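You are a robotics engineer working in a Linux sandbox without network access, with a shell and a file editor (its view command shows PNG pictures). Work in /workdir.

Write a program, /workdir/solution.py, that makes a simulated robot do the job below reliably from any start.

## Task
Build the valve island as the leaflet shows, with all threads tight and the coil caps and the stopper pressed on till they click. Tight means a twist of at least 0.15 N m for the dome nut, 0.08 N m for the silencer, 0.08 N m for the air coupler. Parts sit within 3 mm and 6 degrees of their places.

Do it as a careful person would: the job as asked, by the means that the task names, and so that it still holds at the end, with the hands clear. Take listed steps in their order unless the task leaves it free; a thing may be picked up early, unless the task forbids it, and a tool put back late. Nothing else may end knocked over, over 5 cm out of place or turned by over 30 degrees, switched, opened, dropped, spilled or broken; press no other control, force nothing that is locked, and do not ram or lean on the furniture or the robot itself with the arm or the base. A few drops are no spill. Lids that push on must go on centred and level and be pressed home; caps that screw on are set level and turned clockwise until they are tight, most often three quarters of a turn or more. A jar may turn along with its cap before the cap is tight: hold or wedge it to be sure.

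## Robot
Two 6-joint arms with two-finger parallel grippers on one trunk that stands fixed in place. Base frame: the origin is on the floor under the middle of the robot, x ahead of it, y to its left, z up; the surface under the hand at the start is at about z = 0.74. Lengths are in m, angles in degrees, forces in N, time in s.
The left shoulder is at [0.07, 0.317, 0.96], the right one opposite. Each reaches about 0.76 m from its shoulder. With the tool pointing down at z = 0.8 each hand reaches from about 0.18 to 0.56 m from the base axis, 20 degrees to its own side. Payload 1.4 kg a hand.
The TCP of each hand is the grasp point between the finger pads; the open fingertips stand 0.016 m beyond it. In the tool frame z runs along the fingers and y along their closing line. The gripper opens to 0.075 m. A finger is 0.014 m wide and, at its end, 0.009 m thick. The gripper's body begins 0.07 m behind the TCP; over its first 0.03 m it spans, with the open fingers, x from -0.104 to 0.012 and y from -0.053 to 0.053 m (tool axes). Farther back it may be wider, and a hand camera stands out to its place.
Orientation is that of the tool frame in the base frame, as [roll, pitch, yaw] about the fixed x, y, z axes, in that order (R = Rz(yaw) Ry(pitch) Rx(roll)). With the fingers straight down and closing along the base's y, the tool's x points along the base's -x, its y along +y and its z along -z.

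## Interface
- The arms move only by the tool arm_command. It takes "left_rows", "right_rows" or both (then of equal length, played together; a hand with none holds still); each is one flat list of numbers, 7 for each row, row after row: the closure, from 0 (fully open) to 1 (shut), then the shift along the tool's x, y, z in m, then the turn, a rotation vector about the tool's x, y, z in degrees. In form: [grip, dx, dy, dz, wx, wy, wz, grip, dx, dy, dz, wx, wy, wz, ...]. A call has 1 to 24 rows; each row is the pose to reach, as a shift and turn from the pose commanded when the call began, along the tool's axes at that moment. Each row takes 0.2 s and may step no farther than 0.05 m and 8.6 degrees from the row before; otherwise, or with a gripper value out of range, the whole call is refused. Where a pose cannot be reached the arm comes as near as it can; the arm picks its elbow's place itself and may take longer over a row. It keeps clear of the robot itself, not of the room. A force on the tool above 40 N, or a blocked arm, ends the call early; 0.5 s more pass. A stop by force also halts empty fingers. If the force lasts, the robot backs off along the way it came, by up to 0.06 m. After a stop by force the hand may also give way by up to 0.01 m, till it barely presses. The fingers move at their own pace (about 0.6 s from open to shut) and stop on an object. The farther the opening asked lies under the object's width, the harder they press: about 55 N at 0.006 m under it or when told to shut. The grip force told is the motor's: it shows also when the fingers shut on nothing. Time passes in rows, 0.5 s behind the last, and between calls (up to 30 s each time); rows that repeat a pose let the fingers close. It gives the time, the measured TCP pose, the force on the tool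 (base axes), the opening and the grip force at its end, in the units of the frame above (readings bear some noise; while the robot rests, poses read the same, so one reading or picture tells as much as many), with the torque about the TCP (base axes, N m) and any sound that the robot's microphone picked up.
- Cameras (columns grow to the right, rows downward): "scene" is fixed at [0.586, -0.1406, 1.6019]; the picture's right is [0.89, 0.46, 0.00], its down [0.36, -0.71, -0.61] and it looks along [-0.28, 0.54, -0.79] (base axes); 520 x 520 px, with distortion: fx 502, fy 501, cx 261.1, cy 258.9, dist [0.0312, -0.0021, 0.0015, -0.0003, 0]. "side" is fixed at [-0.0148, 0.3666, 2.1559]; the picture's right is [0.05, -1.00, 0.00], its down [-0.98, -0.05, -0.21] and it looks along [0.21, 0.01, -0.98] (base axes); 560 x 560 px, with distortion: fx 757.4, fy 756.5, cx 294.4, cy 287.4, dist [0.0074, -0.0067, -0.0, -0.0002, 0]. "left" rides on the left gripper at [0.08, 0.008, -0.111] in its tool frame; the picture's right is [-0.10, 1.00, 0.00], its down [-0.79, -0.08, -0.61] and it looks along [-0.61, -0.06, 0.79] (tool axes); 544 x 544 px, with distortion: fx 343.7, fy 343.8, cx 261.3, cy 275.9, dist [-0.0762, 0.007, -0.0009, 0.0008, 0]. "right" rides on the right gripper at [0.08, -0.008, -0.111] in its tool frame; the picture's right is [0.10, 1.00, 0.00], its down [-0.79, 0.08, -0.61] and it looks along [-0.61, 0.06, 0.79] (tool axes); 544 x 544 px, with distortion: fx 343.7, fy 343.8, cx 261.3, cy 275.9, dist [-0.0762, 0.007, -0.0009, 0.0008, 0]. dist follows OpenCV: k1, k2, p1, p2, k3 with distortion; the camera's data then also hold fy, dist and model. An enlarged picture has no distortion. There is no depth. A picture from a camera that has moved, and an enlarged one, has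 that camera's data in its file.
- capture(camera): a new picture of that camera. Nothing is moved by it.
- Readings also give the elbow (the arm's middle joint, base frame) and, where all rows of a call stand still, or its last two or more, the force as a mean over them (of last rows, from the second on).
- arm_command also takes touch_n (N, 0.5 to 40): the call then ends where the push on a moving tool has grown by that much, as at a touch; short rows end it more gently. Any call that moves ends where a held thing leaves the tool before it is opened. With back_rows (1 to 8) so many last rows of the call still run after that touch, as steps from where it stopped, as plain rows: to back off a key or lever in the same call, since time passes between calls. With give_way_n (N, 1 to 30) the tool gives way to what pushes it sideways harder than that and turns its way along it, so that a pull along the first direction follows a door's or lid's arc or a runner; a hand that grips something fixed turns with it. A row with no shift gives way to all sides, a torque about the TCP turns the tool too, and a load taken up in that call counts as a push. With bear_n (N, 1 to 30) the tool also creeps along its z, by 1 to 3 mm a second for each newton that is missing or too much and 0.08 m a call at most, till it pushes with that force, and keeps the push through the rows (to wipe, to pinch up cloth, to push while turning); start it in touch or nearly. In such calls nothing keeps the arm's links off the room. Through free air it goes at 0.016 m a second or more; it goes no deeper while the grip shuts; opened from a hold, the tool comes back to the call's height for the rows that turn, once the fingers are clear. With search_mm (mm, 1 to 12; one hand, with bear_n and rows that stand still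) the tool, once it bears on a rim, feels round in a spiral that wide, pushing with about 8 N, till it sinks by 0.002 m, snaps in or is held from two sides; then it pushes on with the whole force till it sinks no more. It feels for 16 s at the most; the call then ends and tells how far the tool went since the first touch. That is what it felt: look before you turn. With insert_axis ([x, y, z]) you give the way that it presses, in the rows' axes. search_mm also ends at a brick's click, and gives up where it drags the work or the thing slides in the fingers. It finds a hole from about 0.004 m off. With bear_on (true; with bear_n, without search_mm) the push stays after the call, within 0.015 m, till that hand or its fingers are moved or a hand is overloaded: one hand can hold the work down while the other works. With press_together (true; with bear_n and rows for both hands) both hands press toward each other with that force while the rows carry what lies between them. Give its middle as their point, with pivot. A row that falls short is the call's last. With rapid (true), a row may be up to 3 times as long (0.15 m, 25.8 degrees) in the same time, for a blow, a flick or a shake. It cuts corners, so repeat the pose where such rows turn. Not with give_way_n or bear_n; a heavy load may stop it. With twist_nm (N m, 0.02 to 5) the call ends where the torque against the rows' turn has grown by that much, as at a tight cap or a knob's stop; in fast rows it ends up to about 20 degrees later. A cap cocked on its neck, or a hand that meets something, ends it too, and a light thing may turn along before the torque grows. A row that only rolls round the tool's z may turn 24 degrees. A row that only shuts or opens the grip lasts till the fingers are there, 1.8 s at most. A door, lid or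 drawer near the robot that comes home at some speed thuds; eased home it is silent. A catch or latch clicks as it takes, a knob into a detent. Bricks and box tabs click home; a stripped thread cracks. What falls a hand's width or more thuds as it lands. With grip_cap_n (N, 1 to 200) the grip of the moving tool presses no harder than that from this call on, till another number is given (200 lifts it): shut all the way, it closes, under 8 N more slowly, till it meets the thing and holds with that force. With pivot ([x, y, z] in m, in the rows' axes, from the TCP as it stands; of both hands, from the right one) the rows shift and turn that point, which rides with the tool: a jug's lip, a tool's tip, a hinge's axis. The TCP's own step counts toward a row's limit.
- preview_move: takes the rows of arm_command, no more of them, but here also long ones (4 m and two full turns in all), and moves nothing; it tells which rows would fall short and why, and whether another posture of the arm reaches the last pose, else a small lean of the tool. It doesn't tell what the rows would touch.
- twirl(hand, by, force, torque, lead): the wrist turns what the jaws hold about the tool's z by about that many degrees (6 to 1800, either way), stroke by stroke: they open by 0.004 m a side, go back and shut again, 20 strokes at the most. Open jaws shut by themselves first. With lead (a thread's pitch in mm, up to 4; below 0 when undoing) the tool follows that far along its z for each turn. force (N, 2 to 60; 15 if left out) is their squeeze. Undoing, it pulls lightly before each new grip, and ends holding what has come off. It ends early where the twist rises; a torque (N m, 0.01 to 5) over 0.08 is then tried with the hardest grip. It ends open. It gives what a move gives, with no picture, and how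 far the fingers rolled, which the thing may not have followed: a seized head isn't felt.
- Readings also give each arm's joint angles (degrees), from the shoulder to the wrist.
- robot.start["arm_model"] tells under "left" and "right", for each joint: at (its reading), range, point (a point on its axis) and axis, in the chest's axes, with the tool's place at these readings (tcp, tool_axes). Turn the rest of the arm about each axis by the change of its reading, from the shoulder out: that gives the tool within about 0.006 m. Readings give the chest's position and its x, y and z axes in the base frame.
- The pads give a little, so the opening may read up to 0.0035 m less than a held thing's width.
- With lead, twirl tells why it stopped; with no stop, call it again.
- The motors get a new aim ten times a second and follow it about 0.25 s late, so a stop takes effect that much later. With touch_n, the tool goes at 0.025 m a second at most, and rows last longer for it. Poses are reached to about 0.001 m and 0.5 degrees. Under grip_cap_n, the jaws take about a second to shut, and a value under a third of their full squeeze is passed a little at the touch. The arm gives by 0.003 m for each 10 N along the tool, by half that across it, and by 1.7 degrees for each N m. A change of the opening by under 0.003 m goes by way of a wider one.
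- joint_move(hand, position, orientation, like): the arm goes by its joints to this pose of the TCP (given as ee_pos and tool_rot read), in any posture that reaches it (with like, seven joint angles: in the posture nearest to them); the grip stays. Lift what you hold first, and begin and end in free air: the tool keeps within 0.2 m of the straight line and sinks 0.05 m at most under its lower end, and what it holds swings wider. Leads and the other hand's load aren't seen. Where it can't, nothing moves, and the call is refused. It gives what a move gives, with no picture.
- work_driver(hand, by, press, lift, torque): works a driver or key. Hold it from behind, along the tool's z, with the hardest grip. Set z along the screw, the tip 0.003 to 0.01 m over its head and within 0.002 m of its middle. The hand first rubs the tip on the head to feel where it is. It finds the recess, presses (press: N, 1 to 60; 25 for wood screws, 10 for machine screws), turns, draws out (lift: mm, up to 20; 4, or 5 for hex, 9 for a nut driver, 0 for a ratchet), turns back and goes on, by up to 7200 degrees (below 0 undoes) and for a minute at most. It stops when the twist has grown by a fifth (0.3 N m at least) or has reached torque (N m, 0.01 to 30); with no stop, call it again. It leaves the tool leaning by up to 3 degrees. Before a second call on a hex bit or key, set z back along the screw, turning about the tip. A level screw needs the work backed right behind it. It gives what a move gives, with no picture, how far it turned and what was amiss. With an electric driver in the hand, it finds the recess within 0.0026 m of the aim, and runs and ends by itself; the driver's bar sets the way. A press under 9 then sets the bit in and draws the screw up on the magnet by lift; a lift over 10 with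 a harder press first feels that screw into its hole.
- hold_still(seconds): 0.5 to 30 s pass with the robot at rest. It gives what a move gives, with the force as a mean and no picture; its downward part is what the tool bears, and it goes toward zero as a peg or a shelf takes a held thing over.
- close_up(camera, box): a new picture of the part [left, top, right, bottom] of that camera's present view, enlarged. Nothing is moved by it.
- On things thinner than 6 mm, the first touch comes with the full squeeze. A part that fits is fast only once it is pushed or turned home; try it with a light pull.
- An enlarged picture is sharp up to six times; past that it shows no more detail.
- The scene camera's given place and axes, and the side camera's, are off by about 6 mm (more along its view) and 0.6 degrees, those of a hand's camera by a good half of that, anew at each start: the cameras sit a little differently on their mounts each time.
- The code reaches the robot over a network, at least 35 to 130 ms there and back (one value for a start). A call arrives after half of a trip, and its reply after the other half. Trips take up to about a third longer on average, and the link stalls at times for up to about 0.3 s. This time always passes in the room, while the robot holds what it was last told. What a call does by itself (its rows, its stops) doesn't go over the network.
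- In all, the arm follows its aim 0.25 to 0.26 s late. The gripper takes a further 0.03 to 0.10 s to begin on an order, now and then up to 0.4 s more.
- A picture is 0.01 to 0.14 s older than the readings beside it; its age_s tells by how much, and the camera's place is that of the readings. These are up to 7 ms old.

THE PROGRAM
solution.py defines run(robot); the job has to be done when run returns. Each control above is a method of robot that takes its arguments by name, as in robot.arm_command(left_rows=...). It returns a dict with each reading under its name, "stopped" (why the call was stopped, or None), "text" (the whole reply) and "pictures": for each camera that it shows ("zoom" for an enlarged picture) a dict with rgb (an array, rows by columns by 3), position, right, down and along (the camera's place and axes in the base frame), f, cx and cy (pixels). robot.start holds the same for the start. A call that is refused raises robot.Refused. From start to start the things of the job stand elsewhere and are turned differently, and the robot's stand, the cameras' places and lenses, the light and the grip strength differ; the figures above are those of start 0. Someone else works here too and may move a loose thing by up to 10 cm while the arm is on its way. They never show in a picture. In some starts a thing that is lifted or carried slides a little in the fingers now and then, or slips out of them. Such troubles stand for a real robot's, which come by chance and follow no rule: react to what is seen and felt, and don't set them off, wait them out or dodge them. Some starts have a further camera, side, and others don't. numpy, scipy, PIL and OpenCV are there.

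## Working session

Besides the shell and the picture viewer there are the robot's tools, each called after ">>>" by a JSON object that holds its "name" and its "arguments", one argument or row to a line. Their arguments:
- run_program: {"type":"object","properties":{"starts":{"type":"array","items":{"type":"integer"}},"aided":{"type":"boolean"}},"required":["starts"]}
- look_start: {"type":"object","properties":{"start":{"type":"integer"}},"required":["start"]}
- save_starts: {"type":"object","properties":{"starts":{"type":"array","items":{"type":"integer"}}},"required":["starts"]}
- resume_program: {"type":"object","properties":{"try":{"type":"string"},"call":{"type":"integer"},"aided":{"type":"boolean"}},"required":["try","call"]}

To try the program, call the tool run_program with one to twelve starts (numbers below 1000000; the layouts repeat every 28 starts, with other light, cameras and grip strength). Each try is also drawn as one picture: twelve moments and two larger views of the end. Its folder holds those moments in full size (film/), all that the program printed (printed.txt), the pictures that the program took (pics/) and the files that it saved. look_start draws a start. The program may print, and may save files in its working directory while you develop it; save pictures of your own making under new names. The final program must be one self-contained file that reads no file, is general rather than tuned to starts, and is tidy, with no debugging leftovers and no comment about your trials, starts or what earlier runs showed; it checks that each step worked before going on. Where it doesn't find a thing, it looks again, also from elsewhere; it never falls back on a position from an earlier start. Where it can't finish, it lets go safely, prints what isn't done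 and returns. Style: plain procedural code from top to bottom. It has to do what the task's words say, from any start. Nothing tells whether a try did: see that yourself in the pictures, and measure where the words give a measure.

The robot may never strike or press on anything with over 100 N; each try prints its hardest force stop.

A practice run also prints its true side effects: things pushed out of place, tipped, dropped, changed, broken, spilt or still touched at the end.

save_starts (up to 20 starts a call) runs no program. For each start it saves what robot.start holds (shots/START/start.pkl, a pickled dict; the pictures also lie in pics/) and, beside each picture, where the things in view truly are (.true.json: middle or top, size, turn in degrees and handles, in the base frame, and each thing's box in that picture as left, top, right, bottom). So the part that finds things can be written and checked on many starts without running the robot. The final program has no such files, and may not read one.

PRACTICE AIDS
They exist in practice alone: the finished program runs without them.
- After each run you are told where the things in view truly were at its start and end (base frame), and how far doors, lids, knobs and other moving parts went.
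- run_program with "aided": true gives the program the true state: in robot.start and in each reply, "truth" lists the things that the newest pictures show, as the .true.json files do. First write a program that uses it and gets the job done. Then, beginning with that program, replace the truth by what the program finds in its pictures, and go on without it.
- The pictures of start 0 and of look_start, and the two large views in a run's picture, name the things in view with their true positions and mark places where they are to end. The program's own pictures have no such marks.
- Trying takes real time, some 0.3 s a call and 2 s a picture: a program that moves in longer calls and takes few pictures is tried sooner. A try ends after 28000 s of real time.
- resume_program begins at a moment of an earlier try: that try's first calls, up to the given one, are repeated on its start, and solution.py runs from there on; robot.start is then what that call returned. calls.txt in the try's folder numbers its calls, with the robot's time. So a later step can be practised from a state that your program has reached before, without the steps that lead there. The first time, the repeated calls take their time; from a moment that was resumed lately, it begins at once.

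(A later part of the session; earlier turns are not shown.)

>>> {"name": "run_program", "arguments": {
  "starts": [180,181,182,183,184,185,186,187,188,189,190,191]
}}

```text
start 180: the program ran to its end; ended at 1325 s after 735 calls; force stops 0; side effects: none; picture: runs/038_start180/film.png
truly, at the start (base frame, m): valve manifold middle [0.305, -0.2, 0.776], turned -90.0 degrees; valve gasket middle [0.429, 0.119, 0.741], turned -148.0 degrees; air valve middle [0.374, 0.235, 0.764], turned -156.0 degrees; solenoid coil middle [0.266, -0.398, 0.753], turned -94.0 degrees; valve gasket middle [0.589, -0.117, 0.741], turned 73.0 degrees; air valve middle [0.272, 0.181, 0.764], turned 8.0 degrees; solenoid coil middle [0.6, -0.415, 0.753], turned -96.0 degrees; valve gasket middle [0.206, -0.198, 0.741], turned 102.0 degrees; air valve middle [0.504, -0.026, 0.764], turned 101.0 degrees; solenoid coil middle [0.219, -0.27, 0.753], turned 58.0 degrees; clamp bar middle [0.429, -0.158, 0.757], turned 82.0 degrees; coil cap middle [0.384, -0.103, 0.747], turned 173.0 degrees; coil cap middle [0.508, -0.345, 0.747], turned -6.0 degrees; coil cap middle [0.228, -0.485, 0.747], turned -17.0 degrees; dome nut middle [0.292, -0.476, 0.746], turned 2.0 degrees; dome nut middle [0.471, -0.347, 0.746], turned 166.0 degrees
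truly, at the end (base frame, m): valve manifold middle [0.305, -0.2, 0.776], turned -90.0 degrees; valve gasket middle [0.292, -0.155, 0.765], turned 90.0 degrees; air valve middle [0.306, -0.246, 0.791], turned -90.0 degrees; solenoid coil middle [0.266, -0.398, 0.753], turned -94.0 degrees; valve gasket middle [0.292, -0.2, 0.765], turned 89.0 degrees; air valve middle [0.305, -0.154, 0.791], turned -90.0 degrees; solenoid coil middle [0.6, -0.415, 0.753], turned -96.0 degrees; valve gasket middle [0.292, -0.246, 0.765], turned -90.0 degrees; air valve middle [0.306, -0.2, 0.791], turned -90.0 degrees; solenoid coil middle [0.219, -0.27, 0.753], turned 58.0 degrees; clamp bar middle [0.3, -0.208, 0.805], turned 90.0 degrees; coil cap middle [0.384, -0.103, 0.747], turned 173.0 degrees; coil cap middle [0.508, -0.345, 0.747], turned -6.0 degrees; coil cap middle [0.228, -0.485, 0.747], turned -17.0 degrees; dome nut middle [0.406, -0.425, 0.746], turned 30.0 degrees; dome nut middle [0.377, -0.034, 0.746], turned -150.0 degrees
valve: stopped in row 4 (right hand): the held thing left the tool; the commanded pose is now the measured one
nut: stopped in row 13 (right hand): the held thing left the tool; the commanded pose is now the measured one
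nut: the thread of the nut has not caught
nut: the thread of the nut has not caught
nut: the thread of the nut has not caught
nut: the thread of the nut has not caught
nut: the thread of the nut has not caught
nut: stopped in row 13 (left hand): the held thing left the tool; the commanded pose is now the measured one
nut: stopped in row 11 (left hand): the held thing left the tool; the commanded pose is now the measured one
nut: the thread of the nut has not caught
nut: the thread of the nut has not caught
nut: the thread of the nut has not caught
nut: the thread of the nut has not caught
nut: the thread of the nut has not caught
Giving up: the nut could not be fitted
Not done: nut, nut, coil, coil, coil, cap, cap, cap, silencer, silencer, coupler, stopper

start 181: the program ran to its end; ended at 2624 s after 1244 calls; force stops 0; side effects: none; picture: runs/038_start181/film.png
truly, at the start (base frame, m): valve manifold middle [0.411, -0.053, 0.776], turned -51.0 degrees; valve gasket middle [0.224, 0.107, 0.741], turned -148.0 degrees; air valve middle [0.612, 0.226, 0.764], turned -59.0 degrees; solenoid coil middle [0.713, -0.116, 0.753], turned 24.0 degrees; valve gasket middle [0.358, 0.212, 0.741], turned 36.0 degrees; air valve middle [0.359, 0.358, 0.764], turned -23.0 degrees; solenoid coil middle [0.7, 0.139, 0.753], turned 31.0 degrees; valve gasket middle [0.155, 0.26, 0.741], turned -59.0 degrees; air valve middle [0.424, 0.169, 0.764], turned -52.0 degrees; solenoid coil middle [0.598, -0.075, 0.753], turned -137.0 degrees; clamp bar middle [0.551, 0.077, 0.751], turned -49.0 degrees; coil cap middle [0.65, -0.221, 0.747], turned -46.0 degrees; coil cap middle [0.465, 0.019, 0.747], turned 108.0 degrees; coil cap middle [0.598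, -0.248, 0.747], turned -96.0 degrees; dome nut middle [0.687, -0.164, 0.746], turned 97.0 degrees; dome nut middle [0.718, -0.282, 0.746], turned -86.0 degrees
truly, at the end (base frame, m): valve manifold middle [0.397, -0.058, 0.776], turned -58.0 degrees; valve gasket middle [0.387, -0.065, 0.765], turned 122.0 degrees; air valve middle [0.423, -0.097, 0.791], turned -58.0 degrees; solenoid coil middle [0.448, -0.081, 0.792], turned -58.0 degrees; valve gasket middle [0.363, -0.026, 0.765], turned -58.0 degrees; air valve middle [0.374, -0.019, 0.791], turned -58.0 degrees; solenoid coil middle [0.424, -0.042, 0.792], turned -59.0 degrees; valve gasket middle [0.412, -0.104, 0.765], turned -58.0 degrees; air valve middle [0.398, -0.058, 0.791], turned -58.0 degrees; solenoid coil middle [0.399, -0.003, 0.792], turned -58.0 degrees; clamp bar middle [0.386, -0.065, 0.801], turned -58.0 degrees; coil cap middle [0.443, -0.084, 0.812], turned -23.0 degrees; coil cap middle [0.419, -0.045, 0.812], turned 101.0 degrees; coil cap middle [0.394, -0.006, 0.812], turned -74.0 degrees; dome nut middle [0.429, -0.133, 0.811], turned 178.0 degrees; dome nut middle [0.345, 0.003, 0.811], turned 108.0 degrees
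gasket: stopped in row 1 (right hand): the held thing left the tool; the commanded pose is now the measured one
nut: the thread of the nut has not caught
nut: the fingers missed the nut
The valve island is built.

start 182: the program ran to its end; ended at 2382 s after 1146 calls; force stops 0; side effects: none; picture: runs/038_start182/film.png
truly, at the start (base frame, m): valve manifold middle [0.465, -0.046, 0.776], turned -97.0 degrees; valve gasket middle [0.363, -0.044, 0.741], turned -66.0 degrees; air valve middle [0.606, 0.336, 0.764], turned -87.0 degrees; solenoid coil middle [0.37, -0.307, 0.753], turned -101.0 degrees; valve gasket middle [0.395, 0.215, 0.741], turned 169.0 degrees; air valve middle [0.662, 0.272, 0.764], turned -37.0 degrees; solenoid coil middle [0.508, -0.42, 0.753], turned 3.0 degrees; valve gasket middle [0.373, 0.11, 0.741], turned 0.0 degrees; air valve middle [0.505, 0.355, 0.764], turned 173.0 degrees; solenoid coil middle [0.561, -0.256, 0.753], turned 98.0 degrees; clamp bar middle [0.647, 0.131, 0.744], turned 147.0 degrees; coil cap middle [0.423, -0.281, 0.747], turned 58.0 degrees; coil cap middle [0.392, -0.463, 0.747], turned 17.0 degrees; coil cap middle [0.364, -0.214, 0.747], turned 43.0 degrees; dome nut middle [0.727, -0.002, 0.746], turned -66.0 degrees; dome nut middle [0.568, -0.184, 0.746], turned -105.0 degrees
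truly, at the end (base frame, m): valve manifold middle [0.465, -0.045, 0.776], turned -97.0 degrees; valve gasket middle [0.453, -0.044, 0.765], turned -97.0 degrees; air valve middle [0.471, 0.0, 0.791], turned -97.0 degrees; solenoid coil middle [0.501, -0.004, 0.792], turned -97.0 degrees; valve gasket middle [0.459, 0.002, 0.765], turned 83.0 degrees; air valve middle [0.461, -0.091, 0.791], turned -96.0 degrees; solenoid coil middle [0.496, -0.048, 0.792], turned -97.0 degrees; valve gasket middle [0.448, -0.09, 0.765], turned 83.0 degrees; air valve middle [0.466, -0.045, 0.791], turned -97.0 degrees; solenoid coil middle [0.491, -0.094, 0.792], turned -97.0 degrees; clamp bar middle [0.453, -0.044, 0.801], turned 83.0 degrees; coil cap middle [0.49, -0.048, 0.812], turned 57.0 degrees; coil cap middle [0.495, -0.003, 0.812], turned 111.0 degrees; coil cap middle [0.485, -0.094, 0.812], turned 49.0 degrees; dome nut middle [0.444, -0.124, 0.811], turned -101.0 degrees; dome nut middle [0.462, 0.035, 0.811], turned 122.0 degrees
valve: stopped in row 4 (left hand): the held thing left the tool; the commanded pose is now the measured one
coupler: the fingers are held up on their way down
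The valve island is built.

start 183: the program ran to its end; ended at 2216 s after 1028 calls; force stops 0; side effects: none; picture: runs/038_start183/film.png
truly, at the start (base frame, m): valve manifold middle [0.34, 0.327, 0.776], turned -77.0 degrees; valve gasket middle [0.498, 0.525, 0.741], turned 35.0 degrees; air valve middle [0.283, 0.549, 0.764], turned 24.0 degrees; solenoid coil middle [0.57, 0.045, 0.753], turned 158.0 degrees; valve gasket middle [0.521, 0.616, 0.741], turned 18.0 degrees; air valve middle [0.389, 0.684, 0.764], turned -2.0 degrees; solenoid coil middle [0.335, -0.136, 0.753], turned -157.0 degrees; valve gasket middle [0.312, 0.678, 0.741], turned -154.0 degrees; air valve middle [0.628, 0.394, 0.764], turned 172.0 degrees; solenoid coil middle [0.358, 0.128, 0.753], turned -15.0 degrees; clamp bar middle [0.612, 0.596, 0.744], turned -111.0 degrees; coil cap middle [0.371, -0.009, 0.747], turned 99.0 degrees; coil cap middle [0.549, 0.14, 0.747], turned -113.0 degrees; coil cap middle [0.628, 0.301, 0.747], turned -26.0 degrees; dome nut middle [0.32, 0.146, 0.746], turned 87.0 degrees; dome nut middle [0.433, 0.076, 0.746], turned -70.0 degrees
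truly, at the end (base frame, m): valve manifold middle [0.334, 0.328, 0.776], turned -75.0 degrees; valve gasket middle [0.322, 0.324, 0.765], turned -75.0 degrees; air valve middle [0.323, 0.372, 0.791], turned -75.0 degrees; solenoid coil middle [0.377, 0.292, 0.792], turned -74.0 degrees; valve gasket middle [0.334, 0.28, 0.765], turned -75.0 degrees; air valve middle [0.335, 0.328, 0.791], turned -75.0 degrees; solenoid coil middle [0.352, 0.38, 0.792], turned -74.0 degrees; valve gasket middle [0.311, 0.368, 0.765], turned 105.0 degrees; air valve middle [0.347, 0.283, 0.791], turned -75.0 degrees; solenoid coil middle [0.364, 0.335, 0.792], turned -74.0 degrees; clamp bar middle [0.322, 0.325, 0.801], turned 105.0 degrees; coil cap middle [0.346, 0.378, 0.812], turned 130.0 degrees; coil cap middle [0.358, 0.334, 0.812], turned -87.0 degrees; coil cap middle [0.371, 0.29, 0.812], turned -19.0 degrees; dome nut middle [0.343, 0.247, 0.811], turned 97.0 degrees; dome nut middle [0.301, 0.402, 0.811], turned -116.0 degrees
The valve island is built.

start 184: the program ran to its end; ended at 2287 s after 1090 calls; force stops 0; side effects: none; picture: runs/038_start184/film.png
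truly, at the start (base frame, m): valve manifold middle [0.355, 0.35, 0.776], turned -90.0 degrees; valve gasket middle [0.486, 0.623, 0.741], turned 66.0 degrees; air valve middle [0.372, 0.737, 0.764], turned 96.0 degrees; solenoid coil middle [0.432, 0.143, 0.753], turned 166.0 degrees; valve gasket middle [0.62, 0.537, 0.741], turned 98.0 degrees; air valve middle [0.265, 0.523, 0.764], turned 28.0 degrees; solenoid coil middle [0.36, 0.156, 0.753], turned 72.0 degrees; valve gasket middle [0.495, 0.473, 0.741], turned 156.0 degrees; air valve middle [0.462, 0.546, 0.764], turned 110.0 degrees; solenoid coil middle [0.258, 0.307, 0.753], turned -86.0 degrees; clamp bar middle [0.608, 0.226, 0.744], turned 85.0 degrees; coil cap middle [0.282, -0.078, 0.747], turned -63.0 degrees; coil cap middle [0.365, 0.076, 0.747], turned 25.0 degrees; coil cap middle [0.487, 0.055, 0.747], turned 128.0 degrees; dome nut middle [0.638, 0.25, 0.746], turned 151.0 degrees; dome nut middle [0.426, 0.347, 0.746], turned 58.0 degrees
truly, at the end (base frame, m): valve manifold middle [0.357, 0.35, 0.776], turned -90.0 degrees; valve gasket middle [0.344, 0.349, 0.765], turned 90.0 degrees; air valve middle [0.358, 0.349, 0.791], turned -90.0 degrees; solenoid coil middle [0.387, 0.396, 0.792], turned -89.0 degrees; valve gasket middle [0.344, 0.304, 0.765], turned 90.0 degrees; air valve middle [0.358, 0.395, 0.791], turned -90.0 degrees; solenoid coil middle [0.388, 0.35, 0.792], turned -89.0 degrees; valve gasket middle [0.344, 0.396, 0.765], turned -90.0 degrees; air valve middle [0.358, 0.304, 0.791], turned -90.0 degrees; solenoid coil middle [0.388, 0.304, 0.792], turned -89.0 degrees; clamp bar middle [0.344, 0.35, 0.801], turned 90.0 degrees; coil cap middle [0.382, 0.35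, 0.812], turned -24.0 degrees; coil cap middle [0.382, 0.396, 0.812], turned 80.0 degrees; coil cap middle [0.382, 0.304, 0.812], turned -116.0 degrees; dome nut middle [0.345, 0.27, 0.811], turned -148.0 degrees; dome nut middle [0.344, 0.43, 0.811], turned -125.0 degrees
gasket: stopped in row 8 (left hand): the held thing left the tool; the commanded pose is now the measured one
valve: stopped in row 1 (left hand): the held thing left the tool; the commanded pose is now the measured one
coil: stopped in row 4 (left hand): the held thing left the tool; the commanded pose is now the measured one
The valve island is built.

start 185: the program ran to its end; ended at 2835 s after 1263 calls; force stops 0; side effects: none; picture: runs/038_start185/film.png
truly, at the start (base frame, m): valve manifold middle [0.428, 0.074, 0.776], turned -45.0 degrees; valve gasket middle [0.247, 0.206, 0.75], turned 147.0 degrees; air valve middle [0.307, 0.34, 0.764], turned -122.0 degrees; solenoid coil middle [0.405, -0.014, 0.753], turned -165.0 degrees; valve gasket middle [0.301, 0.08, 0.75], turned 58.0 degrees; air valve middle [0.415, 0.45, 0.764], turned -8.0 degrees; solenoid coil middle [0.563, -0.114, 0.753], turned -126.0 degrees; valve gasket middle [0.478, 0.384, 0.741], turned -68.0 degrees; air valve middle [0.545, 0.338, 0.764], turned -139.0 degrees; solenoid coil middle [0.583, 0.067, 0.753], turned 90.0 degrees; clamp bar middle [0.464, 0.26, 0.754], turned 99.0 degrees; coil cap middle [0.316, 0.068, 0.747], turned 149.0 degrees; coil cap middle [0.728, 0.189, 0.747], turned -101.0 degrees; coil cap middle [0.623, -0.035, 0.747], turned 93.0 degrees; dome nut middle [0.652, -0.196, 0.746], turned 36.0 degrees; dome nut middle [0.336, 0.224, 0.746],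 turned 108.0 degrees
truly, at the end (base frame, m): valve manifold middle [0.428, 0.074, 0.776], turned -46.0 degrees; valve gasket middle [0.452, 0.033, 0.765], turned -46.0 degrees; air valve middle [0.461, 0.042, 0.791], turned -46.0 degrees; solenoid coil middle [0.418, 0.128, 0.792], turned -45.0 degrees; valve gasket middle [0.387, 0.098, 0.765], turned -46.0 degrees; air valve middle [0.429, 0.075, 0.791], turned -45.0 degrees; solenoid coil middle [0.45, 0.096, 0.792], turned -45.0 degrees; valve gasket middle [0.42, 0.066, 0.765], turned 135.0 degrees; air valve middle [0.397, 0.107, 0.791], turned -46.0 degrees; solenoid coil middle [0.482, 0.063, 0.792], turned -44.0 degrees; clamp bar middle [0.419, 0.065, 0.801], turned -46.0 degrees; coil cap middle [0.414, 0.124, 0.812], turned 173.0 degrees; coil cap middle [0.446, 0.092, 0.812], turned -124.0 degrees; coil cap middle [0.479, 0.059, 0.812], turned 97.0 degrees; dome nut middle [0.476, 0.008, 0.811], turned 144.0 degrees; dome nut middle [0.364, 0.122, 0.811], turned -69.0 degrees
gasket: the gasket has slid too far in the fingers
The valve island is built.

start 186: the program ran to its end; ended at 2457 s after 1133 calls; force stops 0; side effects: none; picture: runs/038_start186/film.png
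truly, at the start (base frame, m): valve manifold middle [0.322, 0.408, 0.776], turned -90.0 degrees; valve gasket middle [0.238, 0.728, 0.741], turned 150.0 degrees; air valve middle [0.226, 0.507, 0.764], turned 174.0 degrees; solenoid coil middle [0.237, 0.013, 0.753], turned -4.0 degrees; valve gasket middle [0.639, 0.59, 0.741], turned 158.0 degrees; air valve middle [0.4, 0.704, 0.764], turned -118.0 degrees; solenoid coil middle [0.505, 0.143, 0.753], turned -53.0 degrees; valve gasket middle [0.229, 0.615, 0.741], turned -71.0 degrees; air valve middle [0.506, 0.582, 0.764], turned 116.0 degrees; solenoid coil middle [0.32, 0.032, 0.753], turned 169.0 degrees; clamp bar middle [0.435, 0.39, 0.755], turned -104.0 degrees; coil cap middle [0.205, 0.181, 0.747], turned -4.0 degrees; coil cap middle [0.427, 0.143, 0.747], turned -51.0 degrees; coil cap middle [0.322, 0.217, 0.747], turned 177.0 degrees; dome nut middle [0.477, 0.518, 0.746], turned -20.0 degrees; dome nut middle [0.247, 0.243, 0.746], turned 37.0 degrees
truly, at the end (base frame, m): valve manifold middle [0.324, 0.409, 0.776], turned -92.0 degrees; valve gasket middle [0.311, 0.41, 0.765], turned 88.0 degrees; air valve middle [0.323, 0.363, 0.791], turned -92.0 degrees; solenoid coil middle [0.355, 0.408, 0.792], turned -91.0 degrees; valve gasket middle [0.31, 0.364, 0.765], turned 88.0 degrees; air valve middle [0.325, 0.409, 0.791], turned -92.0 degrees; solenoid coil middle [0.356, 0.454, 0.792], turned -92.0 degrees; valve gasket middle [0.313, 0.456, 0.765], turned -92.0 degrees; air valve middle [0.326, 0.455, 0.791], turned -92.0 degrees; solenoid coil middle [0.353, 0.363, 0.792], turned -91.0 degrees; clamp bar middle [0.311, 0.41, 0.801], turned -92.0 degrees; coil cap middle [0.347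, 0.363, 0.812], turned 112.0 degrees; coil cap middle [0.35, 0.454, 0.812], turned 9.0 degrees; coil cap middle [0.349, 0.408, 0.812], turned -61.0 degrees; dome nut middle [0.314, 0.49, 0.811], turned 128.0 degrees; dome nut middle [0.309, 0.33, 0.811], turned -134.0 degrees
coil: the fingers missed the coil
The valve island is built.

start 187: the program ran to its end; ended at 2472 s after 1202 calls; force stops 0; side effects: none; picture: runs/038_start187/film.png
truly, at the start (base frame, m): valve manifold middle [0.467, -0.056, 0.776], turned -89.0 degrees; valve gasket middle [0.534, 0.288, 0.741], turned -92.0 degrees; air valve middle [0.592, 0.079, 0.764], turned 63.0 degrees; solenoid coil middle [0.549, -0.413, 0.753], turned -25.0 degrees; valve gasket middle [0.389, 0.28, 0.741], turned -82.0 degrees; air valve middle [0.602, 0.189, 0.764], turned -80.0 degrees; solenoid coil middle [0.371, -0.266, 0.753], turned 3.0 degrees; valve gasket middle [0.364, 0.045, 0.741], turned 67.0 degrees; air valve middle [0.412, 0.347, 0.764], turned -66.0 degrees; solenoid coil middle [0.412, -0.423, 0.753], turned -16.0 degrees; clamp bar middle [0.734, -0.123, 0.744], turned -110.0 degrees; coil cap middle [0.549, -0.158, 0.747], turned 145.0 degrees; coil cap middle [0.474, -0.382, 0.747], turned -149.0 degrees; coil cap middle [0.469, -0.25, 0.747], turned -114.0 degrees; dome nut middle [0.439, -0.344, 0.746], turned -156.0 degrees; dome nut middle [0.672, -0.19, 0.746], turned -71.0 degrees
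truly, at the end (base frame, m): valve manifold middle [0.468, -0.056, 0.776], turned -89.0 degrees; valve gasket middle [0.457, -0.102, 0.765], turned -89.0 degrees; air valve middle [0.47, -0.102, 0.791], turned -89.0 degrees; solenoid coil middle [0.5, -0.101, 0.792], turned -89.0 degrees; valve gasket middle [0.456, -0.056, 0.765], turned -88.0 degrees; air valve middle [0.468, -0.01, 0.791], turned -89.0 degrees; solenoid coil middle [0.497, -0.009, 0.792], turned -90.0 degrees; valve gasket middle [0.455, -0.01, 0.765], turned 91.0 degrees; air valve middle [0.469, -0.055, 0.791], turned -88.0 degrees; solenoid coil middle [0.498, -0.054, 0.792], turned -89.0 degrees; clamp bar middle [0.455, -0.056, 0.801], turned 91.0 degrees; coil cap middle [0.494, -0.101, 0.812], turned 136.0 degrees; coil cap middle [0.493, -0.055, 0.812], turned -107.0 degrees; coil cap middle [0.492, -0.009, 0.812], turned -69.0 degrees; dome nut middle [0.454, 0.024, 0.811], turned 109.0 degrees; dome nut middle [0.457, -0.136, 0.811], turned -91.0 degrees
valve: stopped in row 4 (left hand): the held thing left the tool; the commanded pose is now the measured one
valve: stopped in row 1 (right hand): the held thing left the tool; the commanded pose is now the measured one
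bar: stopped in row 14 (right hand): the arm was blocked; the commanded pose is now the measured one
bar: no grasp is open on a bar
The valve island is built.

start 188: the program ran to its end; ended at 2345 s after 1065 calls; force stops 1, the hardest at 40 N; side effects: none; picture: runs/038_start188/film.png
truly, at the start (base frame, m): valve manifold middle [0.305, 0.35, 0.776], turned -90.0 degrees; valve gasket middle [0.489, 0.586, 0.741], turned 155.0 degrees; air valve middle [0.5, 0.498, 0.764], turned 49.0 degrees; solenoid coil middle [0.223, 0.107, 0.753], turned 30.0 degrees; valve gasket middle [0.218, 0.37, 0.741], turned 141.0 degrees; air valve middle [0.409, 0.526, 0.764], turned -117.0 degrees; solenoid coil middle [0.423, 0.09, 0.753], turned -41.0 degrees; valve gasket middle [0.212, 0.466, 0.741], turned 12.0 degrees; air valve middle [0.436, 0.717, 0.764], turned -156.0 degrees; solenoid coil middle [0.271, -0.044, 0.753], turned 142.0 degrees; clamp bar middle [0.46, 0.224, 0.744], turned 87.0 degrees; coil cap middle [0.221, 0.235, 0.747], turned -104.0 degrees; coil cap middle [0.34, -0.069, 0.747], turned -170.0 degrees; coil cap middle [0.298, 0.079, 0.747], turned -172.0 degrees; dome nut middle [0.357, 0.079, 0.746], turned 135.0 degrees; dome nut middle [0.383, 0.187, 0.746], turned 143.0 degrees
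truly, at the end (base frame, m): valve manifold middle [0.304, 0.35, 0.776], turned -90.0 degrees; valve gasket middle [0.292, 0.349, 0.765], turned -90.0 degrees; air valve middle [0.306, 0.349, 0.791], turned -90.0 degrees; solenoid coil middle [0.336, 0.35, 0.792], turned -89.0 degrees; valve gasket middle [0.293, 0.303, 0.765], turned 90.0 degrees; air valve middle [0.305, 0.395, 0.791], turned -90.0 degrees; solenoid coil middle [0.335, 0.395, 0.792], turned -89.0 degrees; valve gasket middle [0.293, 0.396, 0.765], turned -90.0 degrees; air valve middle [0.306, 0.303, 0.791], turned -90.0 degrees; solenoid coil middle [0.335, 0.304, 0.792], turned -89.0 degrees; clamp bar middle [0.292, 0.35, 0.801], turned -90.0 degrees; coil cap middle [0.33, 0.303, 0.812], turned -120.0 degrees; coil cap middle [0.33, 0.35, 0.812], turned -149.0 degrees; coil cap middle [0.329, 0.395, 0.812], turned -112.0 degrees; dome nut middle [0.293, 0.27, 0.811], turned -92.0 degrees; dome nut middle [0.292, 0.43, 0.811], turned 79.0 degrees
gathering: the fingers missed the gasket
The valve island is built.

start 189: the program ran to its end; ended at 2204 s after 1038 calls; force stops 0; side effects: none; picture: runs/038_start189/film.png
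truly, at the start (base frame, m): valve manifold middle [0.407, -0.182, 0.776], turned -88.0 degrees; valve gasket middle [0.619, -0.018, 0.741], turned 170.0 degrees; air valve middle [0.325, -0.124, 0.764], turned -169.0 degrees; solenoid coil middle [0.42, -0.408, 0.753], turned -53.0 degrees; valve gasket middle [0.31, 0.063, 0.741], turned 163.0 degrees; air valve middle [0.708, -0.124, 0.764], turned 167.0 degrees; solenoid coil middle [0.588, -0.548, 0.753], turned -178.0 degrees; valve gasket middle [0.642, -0.226, 0.741], turned 52.0 degrees; air valve middle [0.565, 0.198, 0.764], turned 102.0 degrees; solenoid coil middle [0.537, -0.53, 0.753], turned -85.0 degrees; clamp bar middle [0.468, -0.157, 0.748], turned -89.0 degrees; coil cap middle [0.341, -0.613, 0.747], turned 18.0 degrees; coil cap middle [0.499, -0.358, 0.747], turned -175.0 degrees; coil cap middle [0.597, -0.439, 0.747], turned -116.0 degrees; dome nut middle [0.68, -0.315, 0.746], turned 88.0 degrees; dome nut middle [0.482, -0.274, 0.746], turned -13.0 degrees
truly, at the end (base frame, m): valve manifold middle [0.407, -0.182, 0.776], turned -89.0 degrees; valve gasket middle [0.396, -0.228, 0.765], turned 92.0 degrees; air valve middle [0.407, -0.136, 0.791], turned -89.0 degrees; solenoid coil middle [0.436, -0.136, 0.792], turned -90.0 degrees; valve gasket middle [0.393, -0.137, 0.765], turned -88.0 degrees; air valve middle [0.409, -0.228, 0.791], turned -88.0 degrees; solenoid coil middle [0.438, -0.227, 0.792], turned -89.0 degrees; valve gasket middle [0.394, -0.183, 0.765], turned 91.0 degrees; air valve middle [0.407, -0.182, 0.791], turned -89.0 degrees; solenoid coil middle [0.437, -0.181, 0.792], turned -87.0 degrees; clamp bar middle [0.394, -0.182, 0.801], turned -89.0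 degrees; coil cap middle [0.431, -0.181, 0.812], turned 77.0 degrees; coil cap middle [0.431, -0.136, 0.812], turned -98.0 degrees; coil cap middle [0.433, -0.227, 0.812], turned -93.0 degrees; dome nut middle [0.397, -0.262, 0.811], turned 172.0 degrees; dome nut middle [0.393, -0.102, 0.811], turned -116.0 degrees
The valve island is built.

start 190: the program ran to its end; ended at 2620 s after 1303 calls; force stops 0; side effects: none; picture: runs/038_start190/film.png
truly, at the start (base frame, m): valve manifold middle [0.484, -0.066, 0.776], turned -87.0 degrees; valve gasket middle [0.438, 0.368, 0.741], turned -170.0 degrees; air valve middle [0.621, 0.287, 0.764], turned 63.0 degrees; solenoid coil middle [0.451, -0.298, 0.753], turned -124.0 degrees; valve gasket middle [0.382, 0.281, 0.741], turned 176.0 degrees; air valve middle [0.726, -0.06, 0.764], turned 41.0 degrees; solenoid coil middle [0.429, -0.371, 0.753], turned -140.0 degrees; valve gasket middle [0.555, 0.129, 0.741], turned -98.0 degrees; air valve middle [0.55, 0.209, 0.764], turned -96.0 degrees; solenoid coil middle [0.381, -0.034, 0.753], turned -32.0 degrees; clamp bar middle [0.615, 0.073, 0.744], turned -89.0 degrees; coil cap middle [0.383, -0.237, 0.747], turned 68.0 degrees; coil cap middle [0.589, -0.306, 0.747], turned -119.0 degrees; coil cap middle [0.496, -0.335, 0.747], turned -179.0 degrees; dome nut middle [0.397, 0.084, 0.746], turned -68.0 degrees; dome nut middle [0.579, -0.228, 0.746], turned 19.0 degrees
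truly, at the end (base frame, m): valve manifold middle [0.483, -0.064, 0.776], turned -87.0 degrees; valve gasket middle [0.468, -0.019, 0.765], turned -87.0 degrees; air valve middle [0.486, -0.11, 0.791], turned -87.0 degrees; solenoid coil middle [0.514, -0.063, 0.792], turned -87.0 degrees; valve gasket middle [0.47, -0.065, 0.765], turned -87.0 degrees; air valve middle [0.484, -0.064, 0.791], turned -87.0 degrees; solenoid coil middle [0.516, -0.108, 0.792], turned -88.0 degrees; valve gasket middle [0.473, -0.11, 0.765], turned -87.0 degrees; air valve middle [0.481, -0.018, 0.791], turned -87.0 degrees; solenoid coil middle [0.511, -0.017, 0.792], turned -87.0 degrees; clamp bar middle [0.47, -0.064, 0.801], turned -87.0 degrees; coil cap middle [0.51, -0.108, 0.812], turned 84.0 degrees; coil cap middle [0.505, -0.017, 0.812], turned -68.0 degrees; coil cap middle [0.508, -0.063, 0.812], turned -149.0 degrees; dome nut middle [0.466, 0.016, 0.811], turned -139.0 degrees; dome nut middle [0.475, -0.144, 0.811], turned 79.0 degrees
gasket: stopped in row 10 (left hand): the held thing left the tool; the commanded pose is now the measured one
valve: stopped in row 13 (left hand): the held thing left the tool; the commanded pose is now the measured one
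valve: stopped in row 16 (left hand): the held thing left the tool; the commanded pose is now the measured one
coupler: the coupler does not go onto its seat
The valve island is built.

start 191: the program ran to its end; ended at 2374 s after 1131 calls; force stops 1, the hardest at 40 N; side effects: none; picture: runs/038_start191/film.png
truly, at the start (base frame, m): valve manifold middle [0.413, -0.053, 0.776], turned -47.0 degrees; valve gasket middle [0.259, 0.243, 0.741], turned -41.0 degrees; air valve middle [0.397, 0.353, 0.764], turned -120.0 degrees; solenoid coil middle [0.613, -0.308, 0.753], turned -57.0 degrees; valve gasket middle [0.295, 0.17, 0.741], turned -132.0 degrees; air valve middle [0.377, 0.182, 0.764], turned -75.0 degrees; solenoid coil middle [0.6, -0.22, 0.753], turned 19.0 degrees; valve gasket middle [0.577, -0.102, 0.741], turned 23.0 degrees; air valve middle [0.509, 0.216, 0.764], turned 48.0 degrees; solenoid coil middle [0.662, -0.181, 0.753], turned 9.0 degrees; clamp bar middle [0.168, 0.077, 0.744], turned 144.0 degrees; coil cap middle [0.536, -0.269, 0.747], turned 28.0 degrees; coil cap middle [0.605, -0.031, 0.747], turned -89.0 degrees; coil cap middle [0.536, -0.322, 0.747], turned 65.0 degrees; dome nut middle [0.336, -0.095, 0.746], turned 99.0 degrees; dome nut middle [0.449, 0.111, 0.746], turned -9.0 degrees
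truly, at the end (base frame, m): valve manifold middle [0.412, -0.054, 0.776], turned -47.0 degrees; valve gasket middle [0.404, -0.061, 0.765], turned 133.0 degrees; air valve middle [0.382, -0.02, 0.791], turned -47.0 degrees; solenoid coil middle [0.404, 0.001, 0.792], turned -47.0 degrees; valve gasket middle [0.372, -0.029, 0.765], turned -47.0 degrees; air valve middle [0.413, -0.053, 0.791], turned -47.0 degrees; solenoid coil middle [0.435, -0.033, 0.792], turned -47.0 degrees; valve gasket middle [0.435, -0.095, 0.765], turned -46.0 degrees; air valve middle [0.445, -0.086, 0.791], turned -47.0 degrees; solenoid coil middle [0.466, -0.066, 0.792], turned -47.0 degrees; clamp bar middle [0.403, -0.062, 0.801], turned 133.0 degrees; coil cap middle [0.399, -0.003, 0.812], turned 63.0 degrees; coil cap middle [0.462, -0.07, 0.812], turned -97.0 degrees; coil cap middle [0.431, -0.036, 0.812], turned 109.0 degrees; dome nut middle [0.459, -0.12, 0.811], turned 149.0 degrees; dome nut middle [0.349, -0.004, 0.811], turned 101.0 degrees
nut: the fingers missed the nut
The valve island is built.
```

```bash
cd /workdir; python dev/sm.py 038 | cut -c1-620; grep -n "WORK bar" runs/038_start180/log.txt | head; awk '/WORK bar/{f=1} f{print} /WORK nut/{if(f)exit}' runs/038_start180/log.txt | cut -c1-210 | tail -60
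```

```text
038_start180 t=1326/2256/349  open100 gas gas gas(r15) val val(r6 !189 stopped in row 4 (right hand): the held thing <take,glide> s) val(r6) bar(r11 e8) | nut 339  thud !339 stopped in row 13 (right hand): the held thing<arrive,travel> s !371 the thread of the nut has not caught<> s !408 the thread of the nut has not caught<> s !444 the thread of the nut has not caught<> s !482 the thread of the nut has not caught<> s !519 the thread of the nut has not caught<> !522 stopped in row 13 (left hand): the held thing <arrive,travel> s !544 stopped in row 11 (left hand): the held thing <arrive,travel> s !582 the thread 
038_start181 t=2624/4164/441  open87 gas(e2) gas gas(r20 r24 r26 r25 s r11 !195 stopped in row 1 (right hand): the held thing <arrive,travel> s) val val val(r7) bar nut(r11 !381 the thread of the nut has not caught<> s s e2 15x2320) nut(r12 !554 the fingers missed the nut<fetch,take> s 16x2134) coi(r7) coi(r12) coi(r9) cap cap cap sil(12x1085) sil(r8 8x1090) cou(11x1070) sto(r13 s) 
038_start182 t=2382/4039/432  open95 gas(s) gas gas(e2) val val val(r9 !226 stopped in row 4 (left hand): the held thing l<take,glide> s) bar(e2) nut(21x2322) nut(r10 16x2116) coi coi coi(r6) cap cap cap sil(10x1078) sil(8x1082) cou(!1002 the fingers are held up on their way down<screw_in,grip_seated> s 17x1079) sto(r11 s) 
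038_start183 t=2216/3751/315  open186 gas gas(e2) gas(e2) val val val(r9) bar(r10) nut(15x2389) nut(15x2128) coi coi coi(r5) cap cap cap sil(e2 10x1075) sil(8x1081) cou(11x1076) sto 
038_start184 t=2287/3784/312  open70 gas(e2) gas gas(!100 stopped in row 8 (left hand): the held thing l<arrive,travel> s r11) val val(r6 e2) val(r6 !221 stopped in row 1 (left hand): the held thing l<arrive,travel> s r6) bar(r12) nut(14x2322) nut(16x2123) coi coi(r6 !635 stopped in row 4 (left hand): the held thing l<take,glide> s r5) coi(r7) cap cap cap sil(10x1084) sil(8x1077) cou(10x1084) sto 
038_start185 t=2835/4566/559  open206 gas(s !145 the gasket has slid too far in the fingers<fetch> s) gas gas val val val bar nut(17x2323) nut(20x2131) coi coi coi(r9) cap cap(s r11) cap(s) sil(15x1085) sil(r12 15x1075) cou(e2 14x1075) sto 
038_start186 t=2457/4038/398  open58 gas(e3) gas gas(r15) val(r7) val(r7) val(r6) bar(e2) nut(14x2312) nut(e4 19x2124) coi(s e2) coi(r5) coi(r33 !652 the fingers missed the coil<fetch,take> s e2) cap cap cap sil(r7 e2 12x1092) sil(r37 r11 10x1086) cou(e2 10x1079) sto 
038_start187 t=2472/4048/456  open94 gas gas gas val(!130 stopped in row 4 (left hand): the held thing l<take,glide> s) val val(r7 !211 stopped in row 1 (right hand): the held thing <arrive,travel> s) bar(r31 s !255 stopped in row 14 (right hand): the arm was bl<survey,park> s r32 s s !287 no grasp is open on a bar<> s r30) nut(21x2331) nut(r11 20x2152) coi coi coi cap(e2) cap cap sil(11x1104) sil(r15 9x1079) cou(11x1075) sto(r18 s) 
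038_start188 t=2345/3915/355  open124 gas(!84 the fingers missed the gasket<relay,take> s s) gas gas val(e2) val val(e2) bar(e3) nut(14x2307) nut(e2 15x2117) coi coi(r6 e2) coi(r4) cap(e2) cap cap sil(12x1080) sil(7x1079) cou(9x1086) sto 
038_start189 t=2204/3665/302  open106 gas gas gas(r13) val val(r5) val(r9) bar(r18) nut(14x2314) nut(16x2137) coi coi coi(r6) cap cap cap(e2) sil(12x1084) sil(8x1096) cou(e2 12x1079) sto 
038_start190 t=2620/4478/533  open208 gas(s 98  thud !98 stopped in row 10 (left hand): the held thing <arrive,travel> s) gas(e10) gas val val(r8 !250 stopped in row 13 (left hand): the held thing <arrive,travel> s r13) val(r8 !310 stopped in row 16 (left hand): the held thing <arrive,travel> s e2) bar(r14) nut(21x2314) nut(21x2124) coi coi coi cap cap(e2) cap sil(11x1081) sil(9x1076) cou(!1142 the coupler does not go onto its seat<fetch> s 11x1084) sto(r13) 
038_start191 t=2374/3936/393  open97 gas gas gas val val(e4) val(r6) bar(r12) nut(15x2279) nut(!419 the fingers missed the nut<fetch,take> s 22x2146) coi coi(r9) coi(r8) cap(e2) cap cap sil(11x1086) sil(r9 9x1082) cou(r9 14x1083) sto 
300:[264 487/859/108] WORK bar [  0. -12.]
306:[266 501/870/111] WORK bar [  0. -12.]
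[292 540/944/121]   measure 125 bar OK q 0.81 sup 151 strain 0.0 moved [-0.13  0.    0.02] [0.01 0.03 0.01]
[292 540/946/122]   seat off [ 1.88  1.08 12.15] [ 0.05 -0.45 -0.02] F [0.5 0.3 0.7] M [-0.1   0.03 -0.02] w 15.3
[293 542/955/122]   drive right 3  err [ 0.39 -1.17  1.3 ] dq [-0.19 -0.13 -0.17  0.37 -0.13 -0.07] F [ 0.5  0.5 -2.8] Mz 0.03 w 15.3 z 96.6 
[294 544/956/122]   drive right 7  err [ 0.64 -0.45  0.02] dq [-0.18  0.27 -0.32  0.31  0.06  0.26] F [-0.5 -0.4  0. ] Mz 0.01 w 15.3 z 93.4 
[295 544/957/122]   measure 126 work OK q 0.78 sup 402 strain 0.8 moved [ 0.57 -0.76 -0.19] [-0.09 -0.07  0.  ]
[295 544/958/123]   measure 127 bar OK q 0.81 sup 150 strain 0.0 moved [-0.07 -0.    0.02] [ 0.   -0.03 -0.  ]
[295 544/959/124]   seat off [-0.09  1.14 23.19] [-0.49  0.58  0.08] F [-0.5 -0.4  0. ] M [0.02 0.   0.01] w 15.3
[296 548/962/124]   drive right 5  err [ 2.36 -0.85  3.27] dq [-0.1  -0.35 -0.43  0.52 -0.54 -0.11] F [-0.2  0.1 -0.6] Mz -0.03 w 15.3 z 82.6 
[297 548/964/124]   measure 128 work OK q 0.78 sup 392 strain 0.3 moved [-0.1   0.47  0.1 ] [ 0.02 -0.   -0.04]
[297 548/964/124]   measure 129 bar OK q 0.80 sup 147 strain 0.0 moved [-0.11  0.    0.03] [ 0.02  0.06 -0.  ]
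[297 548/966/125]   seat off [ 1.32  2.   12.27] [ 0.48 -0.43 -0.19] F [-0.2  0.1 -0.6] M [-0.12  0.02 -0.03] w 15.3
[298 550/974/125]   drive right 3  err [1.05 0.33 1.7 ] dq [ 0.01 -0.05 -0.4   0.4  -0.12 -0.05] F [ 1.4  0.8 -2.2] Mz 0.04 w 15.3 z 97.0 
[299 552/975/125]   drive right 7  err [ 0.86  0.14 -0.27] dq [-0.17  0.05 -0.03 -0.16  0.16  0.18] F [ 0.1 -0.4 -1.6] Mz 0.04 w 15.3 z 93.0 
[300 552/977/125]   measure 130 work OK q 0.79 sup 412 strain 0.4 moved [-0.01  0.52  0.12] [ 0.03 -0.02 -0.04]
[300 552/977/126]   measure 131 bar OK q 0.82 sup 151 strain 0.0 moved [-0.05 -0.01  0.  ] [ 0.03 -0.04 -0.  ]
[300 552/979/126]   seat off [-0.22  0.27 22.56] [-0.35  0.84  0.06] F [ 0.1 -0.4 -1.6] M [0.02 0.02 0.04] w 15.3
[301 555/983/126]   drive right 5  err [ 1.46 -2.1   2.44] dq [-0.18 -0.25 -0.27  0.55 -0.61  0.04] F [-1.   1.1  1.2] Mz 0.01 w 15.3 z 81.8 
[302 555/985/127]   measure 132 work OK q 0.78 sup 395 strain 0.3 moved [ 0.18 -0.48 -0.15] [-0.06 -0.02 -0.07]
[302 555/985/127]   measure 133 bar OK q 0.80 sup 147 strain 0.0 moved [-0.06 -0.   -0.02] [ 0.04  0.08 -0.01]
[302 555/986/128]   seat off [ 2.31  1.98 11.67] [ 0.35 -0.64 -0.07] F [-1.   1.1  1.2] M [-0.16  0.03  0.01] w 15.3
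[303 558/996/128]   drive right 3  err [-0.18 -0.96 -0.02] dq [-0.09  0.05 -0.02  0.16 -0.1   0.03] F [ 0.6  0.  -3.3] Mz 0.00 w 15.3 z 95.3 
[304 560/997/128]   drive right 7  err [-0.16  0.03 -0.57] dq [ 0.04  0.26 -0.13  0.1  -0.03 -0.02] F [-0.3 -0.5 -1.3] Mz 0.02 w 15.3 z 92.7 
[305 560/999/128]   measure 134 work OK q 0.79 sup 406 strain 0.3 moved [ 0.33 -0.17  0.02] [-0.02 -0.04  0.08]
[305 560/1000/128]   measure 135 bar OK q 0.82 sup 151 strain 0.0 moved [-0.06 -0.01  0.01] [ 0.02 -0.02 -0.  ]
[305 560/1001/129]   seat off [-0.37 -0.13 22.41] [-0.49  0.48 -0.05] F [-0.3 -0.5 -1.3] M [0.04 0.04 0.02] w 15.3
[306 563/1005/129]   drive right 5  err [ 1.79 -1.92  2.5 ] dq [-0.17 -0.15 -0.41  0.63 -0.63  0.02] F [-0.1 -0.1  1.9] Mz 0.01 w 15.3 z 81.9 
[307 563/1007/130]   measure 136 work OK q 0.77 sup 392 strain 0.0 moved [ 0.07 -0.07 -0.02] [-0.02 -0.02 -0.02]
[307 563/1007/130]   measure 137 bar OK q 0.80 sup 146 strain 0.0 moved [-0.06 -0.    0.03] [ 0.04  0.05 -0.  ]
[307 563/1008/131]   seat off [ 2.25  1.94 11.67] [ 0.29 -0.66 -0.14] F [-0.1 -0.1  1.9] M [-0.16  0.06  0.01] w 15.3
[308 565/1016/131]   drive right 3  err [-0.34 -0.2  -0.39] dq [ 0.01 -0.05  0.17 -0.14 -0.01  0.03] F [-0.9 -0.4 -2.8] Mz -0.02 w 15.3 z 94.8 
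[309 567/1017/131]   drive right 7  err [ 0.79 -0.34  0.74] dq [-0.16 -0.09 -0.11  0.07 -0.02 -0.08] F [-0.3 -0.3 -0.7] Mz 0.03 w 15.3 z 94.0 
[310 567/1019/131]   measure 138 work OK q 0.78 sup 396 strain 0.3 moved [-0.24  0.23  0.18] [ 0.04  0.01 -0.03]
[310 567/1019/131]   measure 139 bar OK q 0.81 sup 148 strain 0.0 moved [-0.05 -0.    0.01] [ 0.02 -0.01 -0.  ]
[310 567/1020/132]   seat off [ 0.49  0.51 23.52] [-0.27  0.63 -0.2 ] F [-0.3 -0.3 -0.7] M [0.02 0.04 0.03] w 15.3
[311 570/1023/132]   drive right 5  err [ 1.57 -0.74  3.28] dq [-0.01 -0.53 -0.22  0.41 -0.52 -0.19] F [0.8 1.3 0.8] Mz 0.00 w 15.3 z 82.6 
[312 570/1026/133]   measure 140 work OK q 0.78 sup 396 strain 0.2 moved [0.07 0.06 0.12] [ 0.01 -0.01  0.03]
[312 570/1027/133]   measure 141 bar OK q 0.79 sup 144 strain 0.0 moved [-0.04 -0.    0.02] [ 0.02  0.03 -0.  ]
[312 570/1028/134]   seat off [ 0.96  1.63 12.25] [ 0.54 -0.32 -0.26] F [0.8 1.3 0.8] M [-0.15  0.03  0.  ] w 15.3
[313 573/1036/134]   drive right 3  err [-0.45 -0.34  0.67] dq [ 0.01 -0.24  0.11  0.09 -0.02  0.06] F [ 0.  -0.2 -3. ] Mz 0.00 w 15.3 z 95.9 
[314 575/1038/134]   drive right 7  err [ 0.12  0.4  -0.24] dq [-0.01  0.04 -0.01 -0.08  0.12  0.07] F [-0.1 -0.3  0.1] Mz 0.04 w 15.3 z 93.0 
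[315 575/1040/134]   measure 142 work OK q 0.79 sup 404 strain 0.3 moved [-0.19 -0.29  0.07] [-0.01 -0.01  0.02]
[315 575/1040/134]   measure 143 bar OK q 0.81 sup 149 strain 0.0 moved [-0.03 -0.    0.01] [0. 0. 0.]
[315 575/1041/135]   seat off [-0.32  0.3  22.65] [-0.34  0.7   0.05] F [-0.1 -0.3  0.1] M [0.02 0.06 0.04] w 15.3
[316 578/1045/135]   drive right 5  err [ 1.44 -1.12  2.54] dq [ 0.02 -0.38 -0.16  0.34 -0.62  0.04] F [-0.5 -0.4  0.3] Mz -0.01 w 15.3 z 81.8 
[317 578/1046/136]   measure 144 work OK q 0.77 sup 391 strain 0.2 moved [-0.22 -0.23 -0.06] [-0.03  0.01  0.08]
[317 578/1047/136]   measure 145 bar OK q 0.79 sup 145 strain 0.0 moved [-0.05 -0.    0.03] [-0.01  0.02 -0.  ]
[317 578/1047/137]   seat off [ 1.62  1.79 11.73] [ 0.56 -0.51 -0.02] F [-0.5 -0.4  0.3] M [-0.13  0.02 -0.01] w 15.3
[317 578/1047/137] ENTERED bar tries 8 off [ 0.56  1.54 11.4 ] [-0.03 -0.8   0.02] F [-0.5 -0.4  0.3] M [-0.13  0.02 -0.01] w 15.3
[318 582/1059/137]   drive right 7 {'free': False} err [ 1.45 -1.21 10.19] dq [-0.   -1.01 -1.54  3.03 -0.63 -0.12] F [-1.   1.3 14.5] Mz 0.01 w 15.3 z 80.7 
[319 583/1066/137]   drive right 4 {'free': False} err [ 0.33 -0.29  0.62] dq [-0.01 -0.03 -0.11  0.18 -0.12  0.06] F [-0.03  1.4   4.28] Mz -0.02 w 15.3 z 81.5 
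[321 587/1073/137]   drive right 4  err [1.9  0.77 3.94] dq [-0.05 -0.13 -0.9   0.96 -0.05 -0.  ] F [-0.4  0.3 -1.1] Mz -0.02 w 25.2 z 110.5 
[322 587/1076/137]   measure 146 work OK q 0.73 sup 363 strain 1.4 moved [ 1.74 -0.53 -0.27] [-0.1  -0.09 -0.11]
[323 587/1077/138]   measure 147 bar FAIL q 0.37 sup 84 strain -1.0 moved [0. 0. 0.] [0. 0. 0.]
[324 587/1080/139]   measure 148 bar FAIL q 0.39 sup 87 strain -1.0 moved [0. 0. 0.] [0. 0. 0.]
[325 591/1082/139]   drive right 6  err [-0.89  0.6  -0.76] dq [ 0.37  0.16  0.09 -0.12 -0.27 -0.51] F [ 0.1 -1.3  0. ] Mz -0.02 w 75.1 z 141.9 
[326 591/1083/139]   measure 149 work OK q 0.71 sup 382 strain 1.8 moved [-0.51 -0.92 -0.19] [-0.15  0.07  0.11]
[327 591/1084/140]   measure 150 bar OK q 0.42 sup 84 strain 7.4 moved [-0.2  -2.03 -1.45] [1.19 2.57 0.08]
[327 591/1086/140] CHECK bar [ 0.1   1.59 -1.61] [-3.44 -2.47 -0.03] manifold [ 5.41  8.3  -0.13]
[327 591/1086/140] DONE bar
[327 591/1086/140] WORK nut [-80. -12.]
```

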